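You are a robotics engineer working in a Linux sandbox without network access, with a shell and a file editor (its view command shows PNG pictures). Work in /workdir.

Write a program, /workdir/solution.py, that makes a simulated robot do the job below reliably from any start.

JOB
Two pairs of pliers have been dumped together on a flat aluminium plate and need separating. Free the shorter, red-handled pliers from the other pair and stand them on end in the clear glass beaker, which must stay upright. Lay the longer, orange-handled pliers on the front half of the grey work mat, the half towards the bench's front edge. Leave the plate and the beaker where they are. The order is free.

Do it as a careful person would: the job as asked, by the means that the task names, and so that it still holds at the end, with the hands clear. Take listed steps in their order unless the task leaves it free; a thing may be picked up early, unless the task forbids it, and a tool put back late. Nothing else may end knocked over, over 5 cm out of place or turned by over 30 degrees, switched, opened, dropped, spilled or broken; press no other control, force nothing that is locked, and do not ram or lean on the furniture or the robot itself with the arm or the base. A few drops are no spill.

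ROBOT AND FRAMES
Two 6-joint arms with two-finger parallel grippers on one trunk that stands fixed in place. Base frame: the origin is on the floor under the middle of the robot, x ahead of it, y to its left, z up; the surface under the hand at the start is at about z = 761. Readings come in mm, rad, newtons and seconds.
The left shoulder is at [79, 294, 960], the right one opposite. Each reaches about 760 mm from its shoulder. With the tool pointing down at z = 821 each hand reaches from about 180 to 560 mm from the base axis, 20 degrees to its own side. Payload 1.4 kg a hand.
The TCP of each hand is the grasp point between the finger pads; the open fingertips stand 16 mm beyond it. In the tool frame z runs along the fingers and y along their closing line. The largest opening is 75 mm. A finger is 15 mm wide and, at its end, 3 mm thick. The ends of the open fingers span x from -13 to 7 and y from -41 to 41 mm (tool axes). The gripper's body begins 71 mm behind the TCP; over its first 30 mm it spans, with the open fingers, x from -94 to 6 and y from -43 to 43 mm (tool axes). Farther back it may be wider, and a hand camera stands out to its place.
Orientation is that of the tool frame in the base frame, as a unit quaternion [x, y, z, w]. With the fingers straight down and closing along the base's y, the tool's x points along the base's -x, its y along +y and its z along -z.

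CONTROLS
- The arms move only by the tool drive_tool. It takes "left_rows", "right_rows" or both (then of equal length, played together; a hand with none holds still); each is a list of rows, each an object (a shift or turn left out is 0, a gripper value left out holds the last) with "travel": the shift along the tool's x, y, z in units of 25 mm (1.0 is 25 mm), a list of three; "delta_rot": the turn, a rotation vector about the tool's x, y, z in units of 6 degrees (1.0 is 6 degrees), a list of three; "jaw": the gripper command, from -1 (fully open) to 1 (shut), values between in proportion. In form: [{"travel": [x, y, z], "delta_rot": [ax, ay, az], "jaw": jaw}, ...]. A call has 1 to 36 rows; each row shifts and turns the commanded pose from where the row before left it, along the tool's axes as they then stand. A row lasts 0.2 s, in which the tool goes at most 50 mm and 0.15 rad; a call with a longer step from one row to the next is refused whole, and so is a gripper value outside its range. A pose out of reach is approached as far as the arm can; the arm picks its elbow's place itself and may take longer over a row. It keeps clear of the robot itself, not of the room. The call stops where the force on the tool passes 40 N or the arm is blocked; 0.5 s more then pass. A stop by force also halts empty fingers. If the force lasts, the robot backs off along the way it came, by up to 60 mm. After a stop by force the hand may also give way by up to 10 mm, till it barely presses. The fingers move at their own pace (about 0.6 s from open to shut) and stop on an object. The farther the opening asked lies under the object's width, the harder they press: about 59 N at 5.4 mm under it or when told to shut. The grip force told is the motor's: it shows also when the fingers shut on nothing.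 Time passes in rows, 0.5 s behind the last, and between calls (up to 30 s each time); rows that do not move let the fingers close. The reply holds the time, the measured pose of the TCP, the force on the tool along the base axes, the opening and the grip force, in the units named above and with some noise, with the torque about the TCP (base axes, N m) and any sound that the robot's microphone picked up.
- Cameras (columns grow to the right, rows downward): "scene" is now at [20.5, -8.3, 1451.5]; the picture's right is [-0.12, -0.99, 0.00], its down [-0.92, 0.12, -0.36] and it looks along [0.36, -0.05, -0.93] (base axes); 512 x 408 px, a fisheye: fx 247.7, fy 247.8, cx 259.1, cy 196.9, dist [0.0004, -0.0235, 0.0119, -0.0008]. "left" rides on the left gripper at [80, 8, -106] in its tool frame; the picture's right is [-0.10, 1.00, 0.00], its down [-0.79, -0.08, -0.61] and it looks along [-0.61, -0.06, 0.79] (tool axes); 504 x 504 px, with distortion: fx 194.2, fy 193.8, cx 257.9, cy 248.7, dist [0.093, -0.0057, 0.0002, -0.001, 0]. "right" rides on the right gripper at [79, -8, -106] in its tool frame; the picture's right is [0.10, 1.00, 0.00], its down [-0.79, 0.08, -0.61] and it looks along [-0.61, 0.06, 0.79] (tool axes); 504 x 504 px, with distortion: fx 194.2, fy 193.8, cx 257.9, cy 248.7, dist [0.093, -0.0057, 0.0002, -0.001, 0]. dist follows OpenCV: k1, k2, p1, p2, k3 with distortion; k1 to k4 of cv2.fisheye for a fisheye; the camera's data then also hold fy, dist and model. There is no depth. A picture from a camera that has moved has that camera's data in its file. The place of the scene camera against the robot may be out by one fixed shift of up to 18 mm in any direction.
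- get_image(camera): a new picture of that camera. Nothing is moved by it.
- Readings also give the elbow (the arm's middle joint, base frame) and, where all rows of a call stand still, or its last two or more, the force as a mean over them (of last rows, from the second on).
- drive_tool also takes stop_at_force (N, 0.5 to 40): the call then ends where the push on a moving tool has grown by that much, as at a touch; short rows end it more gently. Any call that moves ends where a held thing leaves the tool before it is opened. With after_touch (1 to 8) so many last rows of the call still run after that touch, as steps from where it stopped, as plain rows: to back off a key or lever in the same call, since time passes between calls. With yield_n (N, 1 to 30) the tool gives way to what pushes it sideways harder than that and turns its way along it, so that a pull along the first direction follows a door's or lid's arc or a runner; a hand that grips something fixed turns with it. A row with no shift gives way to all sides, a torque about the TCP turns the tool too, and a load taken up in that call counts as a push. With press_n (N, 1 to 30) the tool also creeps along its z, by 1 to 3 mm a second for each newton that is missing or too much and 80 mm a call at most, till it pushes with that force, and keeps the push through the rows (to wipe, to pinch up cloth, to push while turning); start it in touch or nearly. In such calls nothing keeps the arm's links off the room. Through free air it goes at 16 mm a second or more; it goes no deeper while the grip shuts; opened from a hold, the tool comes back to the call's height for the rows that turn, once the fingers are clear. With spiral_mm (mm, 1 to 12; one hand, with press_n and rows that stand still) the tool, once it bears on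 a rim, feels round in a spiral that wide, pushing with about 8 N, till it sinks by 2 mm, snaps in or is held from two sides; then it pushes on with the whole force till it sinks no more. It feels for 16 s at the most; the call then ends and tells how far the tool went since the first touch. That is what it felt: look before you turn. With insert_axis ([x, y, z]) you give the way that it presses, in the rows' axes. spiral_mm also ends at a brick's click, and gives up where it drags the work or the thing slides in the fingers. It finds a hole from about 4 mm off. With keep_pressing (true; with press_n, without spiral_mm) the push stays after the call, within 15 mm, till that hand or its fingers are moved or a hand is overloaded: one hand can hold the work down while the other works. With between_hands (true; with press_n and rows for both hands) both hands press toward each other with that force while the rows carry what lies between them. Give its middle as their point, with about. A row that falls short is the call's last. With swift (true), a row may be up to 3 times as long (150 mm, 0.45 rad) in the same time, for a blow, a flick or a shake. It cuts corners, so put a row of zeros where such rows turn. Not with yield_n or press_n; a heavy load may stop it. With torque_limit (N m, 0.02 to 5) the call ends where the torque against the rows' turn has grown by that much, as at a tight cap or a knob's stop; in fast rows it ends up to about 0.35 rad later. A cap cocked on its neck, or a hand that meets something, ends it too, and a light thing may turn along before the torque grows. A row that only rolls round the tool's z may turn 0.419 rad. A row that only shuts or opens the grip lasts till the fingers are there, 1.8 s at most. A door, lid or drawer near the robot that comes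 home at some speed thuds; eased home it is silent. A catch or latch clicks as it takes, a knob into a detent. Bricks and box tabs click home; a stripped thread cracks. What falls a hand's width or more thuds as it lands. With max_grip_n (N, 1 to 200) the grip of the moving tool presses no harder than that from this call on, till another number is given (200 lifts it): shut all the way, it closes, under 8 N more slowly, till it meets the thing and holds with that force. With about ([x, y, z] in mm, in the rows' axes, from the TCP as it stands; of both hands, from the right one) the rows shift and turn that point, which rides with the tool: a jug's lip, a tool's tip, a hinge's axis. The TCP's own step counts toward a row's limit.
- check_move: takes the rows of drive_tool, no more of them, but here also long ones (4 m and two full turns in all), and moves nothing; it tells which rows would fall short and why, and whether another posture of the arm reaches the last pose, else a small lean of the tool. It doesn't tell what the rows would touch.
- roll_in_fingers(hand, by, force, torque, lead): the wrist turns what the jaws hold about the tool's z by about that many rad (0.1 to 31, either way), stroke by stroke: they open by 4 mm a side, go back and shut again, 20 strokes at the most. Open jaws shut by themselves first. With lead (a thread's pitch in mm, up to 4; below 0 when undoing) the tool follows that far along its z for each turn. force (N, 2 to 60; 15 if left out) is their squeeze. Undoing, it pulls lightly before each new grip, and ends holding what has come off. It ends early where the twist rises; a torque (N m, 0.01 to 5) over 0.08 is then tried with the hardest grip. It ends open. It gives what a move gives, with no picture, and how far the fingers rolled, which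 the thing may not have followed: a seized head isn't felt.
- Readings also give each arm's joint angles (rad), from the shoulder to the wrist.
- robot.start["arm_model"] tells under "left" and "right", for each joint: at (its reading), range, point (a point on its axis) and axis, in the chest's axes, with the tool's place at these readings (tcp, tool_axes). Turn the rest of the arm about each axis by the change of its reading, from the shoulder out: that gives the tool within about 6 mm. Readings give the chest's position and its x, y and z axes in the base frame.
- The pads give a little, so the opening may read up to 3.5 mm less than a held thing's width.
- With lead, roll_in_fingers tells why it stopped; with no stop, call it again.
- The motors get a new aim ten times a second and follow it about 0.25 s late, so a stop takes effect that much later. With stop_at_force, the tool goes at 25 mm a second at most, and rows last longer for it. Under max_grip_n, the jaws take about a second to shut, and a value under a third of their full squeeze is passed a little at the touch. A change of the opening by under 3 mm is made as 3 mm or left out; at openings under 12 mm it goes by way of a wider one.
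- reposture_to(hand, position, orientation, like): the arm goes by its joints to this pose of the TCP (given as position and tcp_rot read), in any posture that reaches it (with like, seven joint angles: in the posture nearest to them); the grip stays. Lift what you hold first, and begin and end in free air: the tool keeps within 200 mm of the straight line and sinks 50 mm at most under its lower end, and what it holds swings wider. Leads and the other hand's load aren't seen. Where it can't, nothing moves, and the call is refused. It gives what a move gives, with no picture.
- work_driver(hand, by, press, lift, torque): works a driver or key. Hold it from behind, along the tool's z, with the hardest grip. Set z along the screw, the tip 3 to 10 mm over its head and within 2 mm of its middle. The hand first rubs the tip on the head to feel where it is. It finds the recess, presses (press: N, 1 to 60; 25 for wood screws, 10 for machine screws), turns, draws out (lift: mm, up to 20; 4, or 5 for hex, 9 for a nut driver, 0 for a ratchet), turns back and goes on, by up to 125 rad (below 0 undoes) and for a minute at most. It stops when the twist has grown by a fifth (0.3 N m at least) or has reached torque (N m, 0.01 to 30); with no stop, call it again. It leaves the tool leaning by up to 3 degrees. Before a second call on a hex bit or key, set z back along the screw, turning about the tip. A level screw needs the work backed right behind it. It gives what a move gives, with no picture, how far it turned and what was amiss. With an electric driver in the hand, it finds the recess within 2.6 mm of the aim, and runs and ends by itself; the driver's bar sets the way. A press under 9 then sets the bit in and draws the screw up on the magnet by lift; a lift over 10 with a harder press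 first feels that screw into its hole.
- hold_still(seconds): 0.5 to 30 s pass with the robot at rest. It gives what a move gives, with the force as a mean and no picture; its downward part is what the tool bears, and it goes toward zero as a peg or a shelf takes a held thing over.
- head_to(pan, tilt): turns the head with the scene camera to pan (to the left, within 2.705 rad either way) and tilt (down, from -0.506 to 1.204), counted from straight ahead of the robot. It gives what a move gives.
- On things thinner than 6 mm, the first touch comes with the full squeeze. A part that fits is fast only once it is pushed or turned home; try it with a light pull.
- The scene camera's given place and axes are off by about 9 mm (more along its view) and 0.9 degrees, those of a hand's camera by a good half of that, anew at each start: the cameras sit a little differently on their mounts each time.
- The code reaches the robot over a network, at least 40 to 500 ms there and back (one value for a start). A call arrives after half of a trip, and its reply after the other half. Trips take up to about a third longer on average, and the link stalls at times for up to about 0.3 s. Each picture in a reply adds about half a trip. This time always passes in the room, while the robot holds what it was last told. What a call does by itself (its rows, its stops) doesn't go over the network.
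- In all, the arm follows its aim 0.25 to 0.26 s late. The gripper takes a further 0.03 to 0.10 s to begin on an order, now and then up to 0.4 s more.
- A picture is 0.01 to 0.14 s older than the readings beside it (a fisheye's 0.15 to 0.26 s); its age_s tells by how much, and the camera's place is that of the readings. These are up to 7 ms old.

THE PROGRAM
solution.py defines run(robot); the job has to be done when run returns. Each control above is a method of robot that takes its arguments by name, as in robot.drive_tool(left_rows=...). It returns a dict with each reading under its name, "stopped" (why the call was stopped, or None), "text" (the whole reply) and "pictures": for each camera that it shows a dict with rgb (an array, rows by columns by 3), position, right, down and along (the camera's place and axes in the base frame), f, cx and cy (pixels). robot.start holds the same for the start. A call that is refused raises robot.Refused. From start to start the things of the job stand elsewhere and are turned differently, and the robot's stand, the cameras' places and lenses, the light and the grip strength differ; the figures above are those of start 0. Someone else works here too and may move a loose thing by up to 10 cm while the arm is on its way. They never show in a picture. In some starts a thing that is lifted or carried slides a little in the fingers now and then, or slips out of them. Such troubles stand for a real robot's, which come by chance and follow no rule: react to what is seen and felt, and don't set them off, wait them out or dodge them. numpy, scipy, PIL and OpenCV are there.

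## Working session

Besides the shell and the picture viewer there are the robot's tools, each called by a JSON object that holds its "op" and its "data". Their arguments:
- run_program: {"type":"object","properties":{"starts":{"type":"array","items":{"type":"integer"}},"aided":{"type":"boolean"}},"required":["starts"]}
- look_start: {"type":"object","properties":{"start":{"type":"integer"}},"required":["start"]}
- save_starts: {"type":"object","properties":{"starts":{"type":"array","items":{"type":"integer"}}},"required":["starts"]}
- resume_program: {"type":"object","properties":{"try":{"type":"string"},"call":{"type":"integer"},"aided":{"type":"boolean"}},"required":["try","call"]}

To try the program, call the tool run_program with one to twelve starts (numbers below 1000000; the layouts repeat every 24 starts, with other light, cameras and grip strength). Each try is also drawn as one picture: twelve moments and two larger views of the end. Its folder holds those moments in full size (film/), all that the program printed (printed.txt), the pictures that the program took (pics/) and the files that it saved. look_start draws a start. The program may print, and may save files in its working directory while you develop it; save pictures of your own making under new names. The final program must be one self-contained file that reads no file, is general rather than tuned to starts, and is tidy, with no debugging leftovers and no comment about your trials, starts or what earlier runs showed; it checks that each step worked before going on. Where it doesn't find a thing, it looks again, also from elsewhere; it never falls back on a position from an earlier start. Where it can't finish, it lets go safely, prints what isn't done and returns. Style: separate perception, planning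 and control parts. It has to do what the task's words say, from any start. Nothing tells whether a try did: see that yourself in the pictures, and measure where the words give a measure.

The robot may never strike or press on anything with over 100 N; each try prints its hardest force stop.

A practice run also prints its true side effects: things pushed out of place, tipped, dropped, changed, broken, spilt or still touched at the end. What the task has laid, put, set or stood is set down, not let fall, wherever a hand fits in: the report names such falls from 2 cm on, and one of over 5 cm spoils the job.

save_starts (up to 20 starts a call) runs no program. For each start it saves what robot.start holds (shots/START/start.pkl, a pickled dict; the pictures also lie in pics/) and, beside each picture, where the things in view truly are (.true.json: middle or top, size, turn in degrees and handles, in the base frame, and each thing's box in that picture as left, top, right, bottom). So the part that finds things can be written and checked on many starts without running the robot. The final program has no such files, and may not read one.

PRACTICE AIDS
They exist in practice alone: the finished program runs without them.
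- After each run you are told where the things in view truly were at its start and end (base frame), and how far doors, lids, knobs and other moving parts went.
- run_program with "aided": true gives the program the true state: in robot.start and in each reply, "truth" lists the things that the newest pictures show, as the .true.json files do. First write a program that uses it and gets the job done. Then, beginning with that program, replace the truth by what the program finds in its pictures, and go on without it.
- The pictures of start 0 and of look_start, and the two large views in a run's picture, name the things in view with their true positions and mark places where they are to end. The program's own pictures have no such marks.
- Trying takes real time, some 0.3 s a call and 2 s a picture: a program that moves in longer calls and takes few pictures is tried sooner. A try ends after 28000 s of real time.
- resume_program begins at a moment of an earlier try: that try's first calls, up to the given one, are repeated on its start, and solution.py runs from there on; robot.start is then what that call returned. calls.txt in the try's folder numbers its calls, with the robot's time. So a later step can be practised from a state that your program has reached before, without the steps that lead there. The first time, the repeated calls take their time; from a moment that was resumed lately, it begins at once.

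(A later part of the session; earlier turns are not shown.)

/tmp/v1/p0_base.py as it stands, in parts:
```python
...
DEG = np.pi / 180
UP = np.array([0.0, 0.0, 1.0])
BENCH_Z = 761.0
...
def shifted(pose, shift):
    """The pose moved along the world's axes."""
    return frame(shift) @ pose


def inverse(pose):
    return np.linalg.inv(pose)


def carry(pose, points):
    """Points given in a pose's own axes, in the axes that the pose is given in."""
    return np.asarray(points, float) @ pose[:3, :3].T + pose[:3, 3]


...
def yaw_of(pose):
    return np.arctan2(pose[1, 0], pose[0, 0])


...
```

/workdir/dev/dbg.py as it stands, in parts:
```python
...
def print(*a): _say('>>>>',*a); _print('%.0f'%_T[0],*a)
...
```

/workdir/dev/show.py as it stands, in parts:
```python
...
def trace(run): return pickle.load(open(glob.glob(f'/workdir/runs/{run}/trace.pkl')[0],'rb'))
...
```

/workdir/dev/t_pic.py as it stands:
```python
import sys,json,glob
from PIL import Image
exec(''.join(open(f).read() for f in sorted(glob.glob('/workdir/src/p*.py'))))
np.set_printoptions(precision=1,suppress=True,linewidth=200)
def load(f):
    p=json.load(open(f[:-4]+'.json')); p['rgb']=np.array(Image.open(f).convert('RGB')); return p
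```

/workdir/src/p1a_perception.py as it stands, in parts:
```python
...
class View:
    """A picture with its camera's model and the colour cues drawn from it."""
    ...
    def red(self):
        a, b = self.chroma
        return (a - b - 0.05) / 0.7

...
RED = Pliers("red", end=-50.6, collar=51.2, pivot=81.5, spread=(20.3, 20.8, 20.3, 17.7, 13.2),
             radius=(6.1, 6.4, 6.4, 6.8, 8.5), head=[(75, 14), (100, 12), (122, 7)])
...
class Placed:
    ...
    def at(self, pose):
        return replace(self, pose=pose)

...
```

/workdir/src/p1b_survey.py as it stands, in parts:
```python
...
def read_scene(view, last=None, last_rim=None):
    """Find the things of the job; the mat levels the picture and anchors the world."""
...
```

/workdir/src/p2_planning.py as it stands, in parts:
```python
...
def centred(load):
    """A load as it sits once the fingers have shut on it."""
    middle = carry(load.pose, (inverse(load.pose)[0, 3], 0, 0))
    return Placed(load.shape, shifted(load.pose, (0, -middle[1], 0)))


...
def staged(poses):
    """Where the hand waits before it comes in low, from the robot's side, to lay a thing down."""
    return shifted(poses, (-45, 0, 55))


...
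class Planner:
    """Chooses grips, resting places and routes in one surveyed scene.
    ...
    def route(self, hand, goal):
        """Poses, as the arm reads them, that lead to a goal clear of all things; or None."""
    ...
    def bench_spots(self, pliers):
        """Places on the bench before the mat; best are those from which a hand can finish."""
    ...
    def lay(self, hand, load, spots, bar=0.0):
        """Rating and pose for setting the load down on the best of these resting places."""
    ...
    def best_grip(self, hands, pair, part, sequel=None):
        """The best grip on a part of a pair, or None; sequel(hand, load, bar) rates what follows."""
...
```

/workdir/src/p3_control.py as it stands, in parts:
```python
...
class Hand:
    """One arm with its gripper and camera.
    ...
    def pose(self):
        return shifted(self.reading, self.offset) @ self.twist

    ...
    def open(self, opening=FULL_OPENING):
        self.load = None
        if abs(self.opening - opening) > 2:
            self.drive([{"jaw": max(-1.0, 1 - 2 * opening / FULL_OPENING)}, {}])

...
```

View /workdir/dev/a.png

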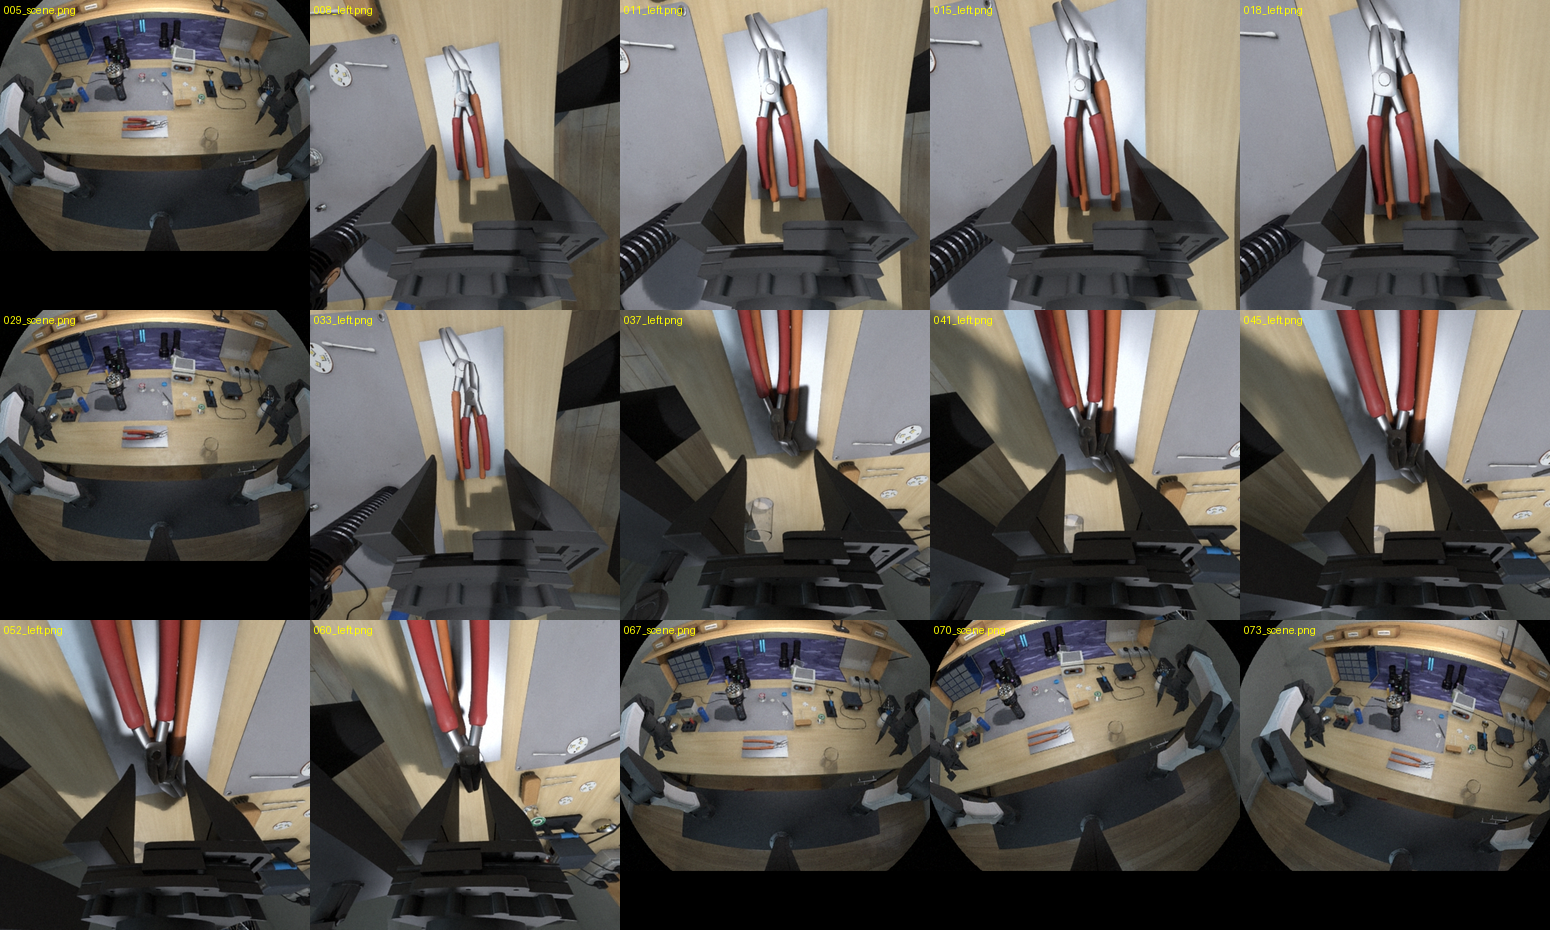

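```bash
cd /workdir && sed -n 46,53p runs/058_start132/calls.txt; cd dev; cat > t_132.py <<'EOF'
from t_pic import *
import pickle
from types import SimpleNamespace as NS
start=pickle.load(open('/workdir/runs/057_start125/trace.pkl','rb'))['start']
d='/workdir/runs/058_start132/pics/'
sc=read_scene(View(load(d+'029_scene.png'))); hands=[Hand(NS(start=start),s) for s in('left','right')]
print('plate',sc.plate[:3,3],'front',sc.clutter[sc.clutter[:,2]==BENCH_Z][:,0].max()-20)
p=Planner(sc,hands,[]); red=sc.lying[RED]; h=hands[0]
g=p.best_grip([h],red,'head',p.put_aside); h.load=centred(red.at(inverse(g.pose))); h.reading=shifted(red.pose@g.pose,80*UP); h.opening=25
r,spot=p.lay(h,h.load,p.bench_spots(RED)); print(r,spot[:3,3],yaw_of(spot)/DEG)
path=p.route(h,shifted(staged(spot@inverse(h.load.pose)),25*UP))
for q in path[::25].tolist()+[path[-1]]: q=np.array(q); print(q[:3,3],carry(q@h.load.pose,(40,0,0)))
P,R=p.bench_spots(RED); ok=R>0.5; print(ok.sum(),len(R)); print(np.unique(np.c_[(P[ok,:2,3]/20).round()*20,(np.degrees([yaw_of(x) for x in P[ok]])).round()],axis=0).astype(int).tolist())
EOF
python t_132.py
```

```text
46 89.8 s drive_tool
47 91.9 s drive_tool
48 92.2 s get_image
49 101.3 s drive_tool
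50 104.3 s drive_tool
51 108.6 s drive_tool
52 110.0 s head_to
53 110.3 s get_image
plate [409.8  77.5 769. ] front 248.0
1.0236259502893972 [376. 284. 769.] 59.99999999999999
[410.2  30.5 877.9] [410.2  84.  867.4]
[417.  124.9 922.2] [393.2 173.4 914.3]
[405.7 198.6 950.9] [364.1 233.4 944.8]
[388.7 252.4 964.8] [337.2 269.4 959.8]
[374.2 290.6 965.4] [320.  289.3 960.3]
[366.1 318.1 953.8] [314.8 300.5 947.9]
[365.  338.7 931.1] [320.5 308.  923.9]
[369.8 354.4 898.5] [334.  314.2 889.8]
[378.  364.9 859. ] [351.  318.6 849. ]
1457 3600
[[320, -120, 0], [320, -100, 0], [320, -80, 0], [320, 260, -105], [320, 260, 90], [320, 260, 105], [320, 280, -105], [320, 280, 75], [320, 280, 90], [320, 280, 105], [320, 300, -105], [320, 320, -105], [320, 320, -90], [320, 340, -105], [320, 340, -90], [320, 340, -75], [340, -400, 30], [340, -400, 45], [340, -380, 30], [340, -380, 45], [340, -380, 60], [340, -380, 75], [340, -360, 45], [340, -360, 60], [340, -340, 45], [340, -340, 60], [340, -160, -45], [340, -140, -60], [340, -140, -45], [340, -140, -30], [340, -120, -60], [340, -120, -45], [340, -120, -30], [340, -120, 0], [340, -100, -60], [340, -100, -45], [340, -100, -30], [340, -100, 0], [340, -80, -30], [340, -80, 0], [340, 240, 45], [340, 260, 45], [340, 260, 60], [340, 260, 75], [340, 260, 90], [340, 260, 105], [340, 280, -105], [340, 280, 45], [340, 280, 60], [340, 280, 75], [340, 280, 90], [340, 280, 105], [340, 300, -105], [340, 300, -45], [340, 300, 45], [340, 300, 60], [340, 320, -105], [340, 320, -60], [340, 320, -45], [340, 340, -105], [340, 340, -90], [340, 340, -75], [340, 340, -60], [340, 340, -45], [340, 360, -90], [340, 360, -45], [360, -400, 45], [360, -380, 45], [360, -380, 60], [360, -380, 75], [360, -360, 45], [360, -360, 60], [360, -360, 75], [360, -340, 45],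 [360, -340, 60], [360, -340, 75], [360, -320, 45], [360, -320, 60], [360, -160, -75], [360, -160, -60], [360, -160, -45], [360, -140, -75], [360, -140, -60], [360, -140, -45], [360, -120, -75], [360, -120, -60], [360, -120, -45], [360, -100, -45], [360, 260, 45], [360, 260, 75], [360, 260, 90], [360, 260, 105], [360, 280, -120], [360, 280, 45], [360, 280, 60], [360, 280, 75], [360, 280, 90], [360, 280, 105], [360, 280, 120], [360, 300, -120], [360, 300, 60], [360, 300, 120], [360, 320, -120], [360, 320, -105], [360, 320, -60], [360, 320, -45], [360, 340, -120], [360, 340, -105], [360, 340, -90], [360, 340, -75], [360, 340, -60], [360, 340, -45], [360, 360, -45], [380, -380, -150], [380, -380, 60], [380, -380, 75], [380, -380, 90], [380, -360, -150], [380, -360, 60], [380, -360, 75], [380, -360, 90], [380, -340, 60], [380, -340, 75], [380, -340, 90], [380, -320, 60], [380, -320, 75], [380, -300, 75], [380, -180, -75], [380, -160, -75], [380, -160, -60], [380, -160, 150], [380, -140, -90], [380, -140, -75], [380, -140, -60], [380, -140, 135], [380, -140, 150], [380, -120, -90], [380, -120, -75], [380, -120, -60], [380, -120, 135], [380, -120, 150], [380, -100, 150], [380, 260, -135], [380, 260, 75], [380, 260, 90], [380, 260, 105], [380, 280, -135], [380, 280, 60], [380, 280, 75], [380, 280, 90], [380, 280, 105], [380, 280, 120], [380, 300, -135], [380, 300, -120], [380, 300, 60], [380, 300, 120], [380, 320, -135], [380, 320, -120], [380, 320, -60], [380, 340, -135], [380, 340, -120], [380, 340, -105], [380, 340, -90], [380, 340, -75], [380, 340, -60], [380, 360, -90], [400, -380, -150], [400, -380, 75], [400, -380, 90], [400, -380, 105], [400, -360, 75], [400, -360, 90], [400, -340, 75], [400, -340, 90], [400, -320, 75], [400, -320, 90], [400, -300, 75], [400, -300, 90],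 [400, -200, -90], [400, -200, -75], [400, -180, -90], [400, -180, -75], [400, -160, -90], [400, -160, -75], [400, -160, 150], [400, -140, -90], [400, -140, -75], [400, -140, 135], [400, -140, 150], [400, -120, -90], [400, -120, -75], [400, -120, 150], [400, -100, 150], [400, 260, 90], [400, 260, 105], [400, 280, 75], [400, 280, 90], [400, 280, 105], [400, 280, 120], [400, 320, -120], [400, 340, -120], [400, 340, -105], [400, 340, -90], [400, 340, -75], [400, 360, -90], [420, -400, 90], [420, -380, 90], [420, -360, 90], [420, -340, 90], [420, -320, 90], [420, -300, 90], [420, -280, 90], [420, -260, 90], [420, -200, -90], [420, -180, -90], [420, -160, -90], [420, -140, -90], [420, 280, 90], [420, 340, -90], [420, 360, -90]]
```

```bash
cd /workdir; for s in 135 136; do ls runs/058_start$s/pics/*.png | xargs -n1 basename | sed 's/.png//; s/_left/l/; s/_right/r/; s/_scene/S/' | tr '\n' ' '; echo; done
```

```text
000l 000r 000S 005S 008l 010l 016l 019l 027S 031l 035l 038l 042l 049l 056l 069S 073l 077l 081l 086l 089l 096l 109S 113l 120l 127l 133l 143l 148l 151l 153l 158l 168S 172l 175l 177l 179l 190S 194l 197l 200l 203l 214S 217l 221l 224l 229l 232l 245l 251S 253l 256l 263l 268l 281S 284l 286l 292S 294l 297l 303l 309l 324l 330S 333l 336l 340l 343l 349l 355l 371S 374l 377l 381l 383l 395l 399S 402l 404l 406l 409l 419l 421l 424l 429l 439l 446S 
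000l 000r 000S 005S 008l 010l 017l 021l 031S 035l 039l 043l 050l 057l 072S 075l 079l 083l 086l 090l 113S 115l 119l 123l 126l 132l 146S 149l 154l 157l 163l 178S 180r 185r 188r 192r 202S 205l 209l 214l 217l 226l 232l 235l 239l 243l 245l 257S 260l 263l 266l 277S 281l 283l 286l 291l 294l 305S 308l 311l 314l 324S 327l 330l 334l 337l 340l 353S 356l 358l 361l 366l 369l 381S 384l 387l 389l 391l 393l 404S 407l 410l 413l 416l 419l 423l 441S 444l 447l 453l 456l 472S 474l 477l 482l 485l 490l 498l 501l 504l 516S 518l 520l 522l 532l 539S 541l 544l 557S 560l 562l 567l 572l 584S 587l 589l 595l 598l 610S 613l 615l 620l 623l 634l 638l 641l 652l 654l 672l 678S 680l 683l 689l 692l 705S 708l 711l 714l 718l 721l 725l 737l 741S 744l 747l 751l 755l 766l 768l 771l 773l 783l 791S 
```

```bash
cd /workdir; ls; cmp solution.py dev/solution_final_3.py && echo same; wc -l src/*.py
```

```text
__pycache__
dev
pics
runs
shots
solution.py
src
start0
same
  103 src/p0_base.py
  381 src/p1a_perception.py
  184 src/p1b_survey.py
  105 src/p1c_hand.py
  513 src/p2_planning.py
  580 src/p3_control.py
 1866 total
```

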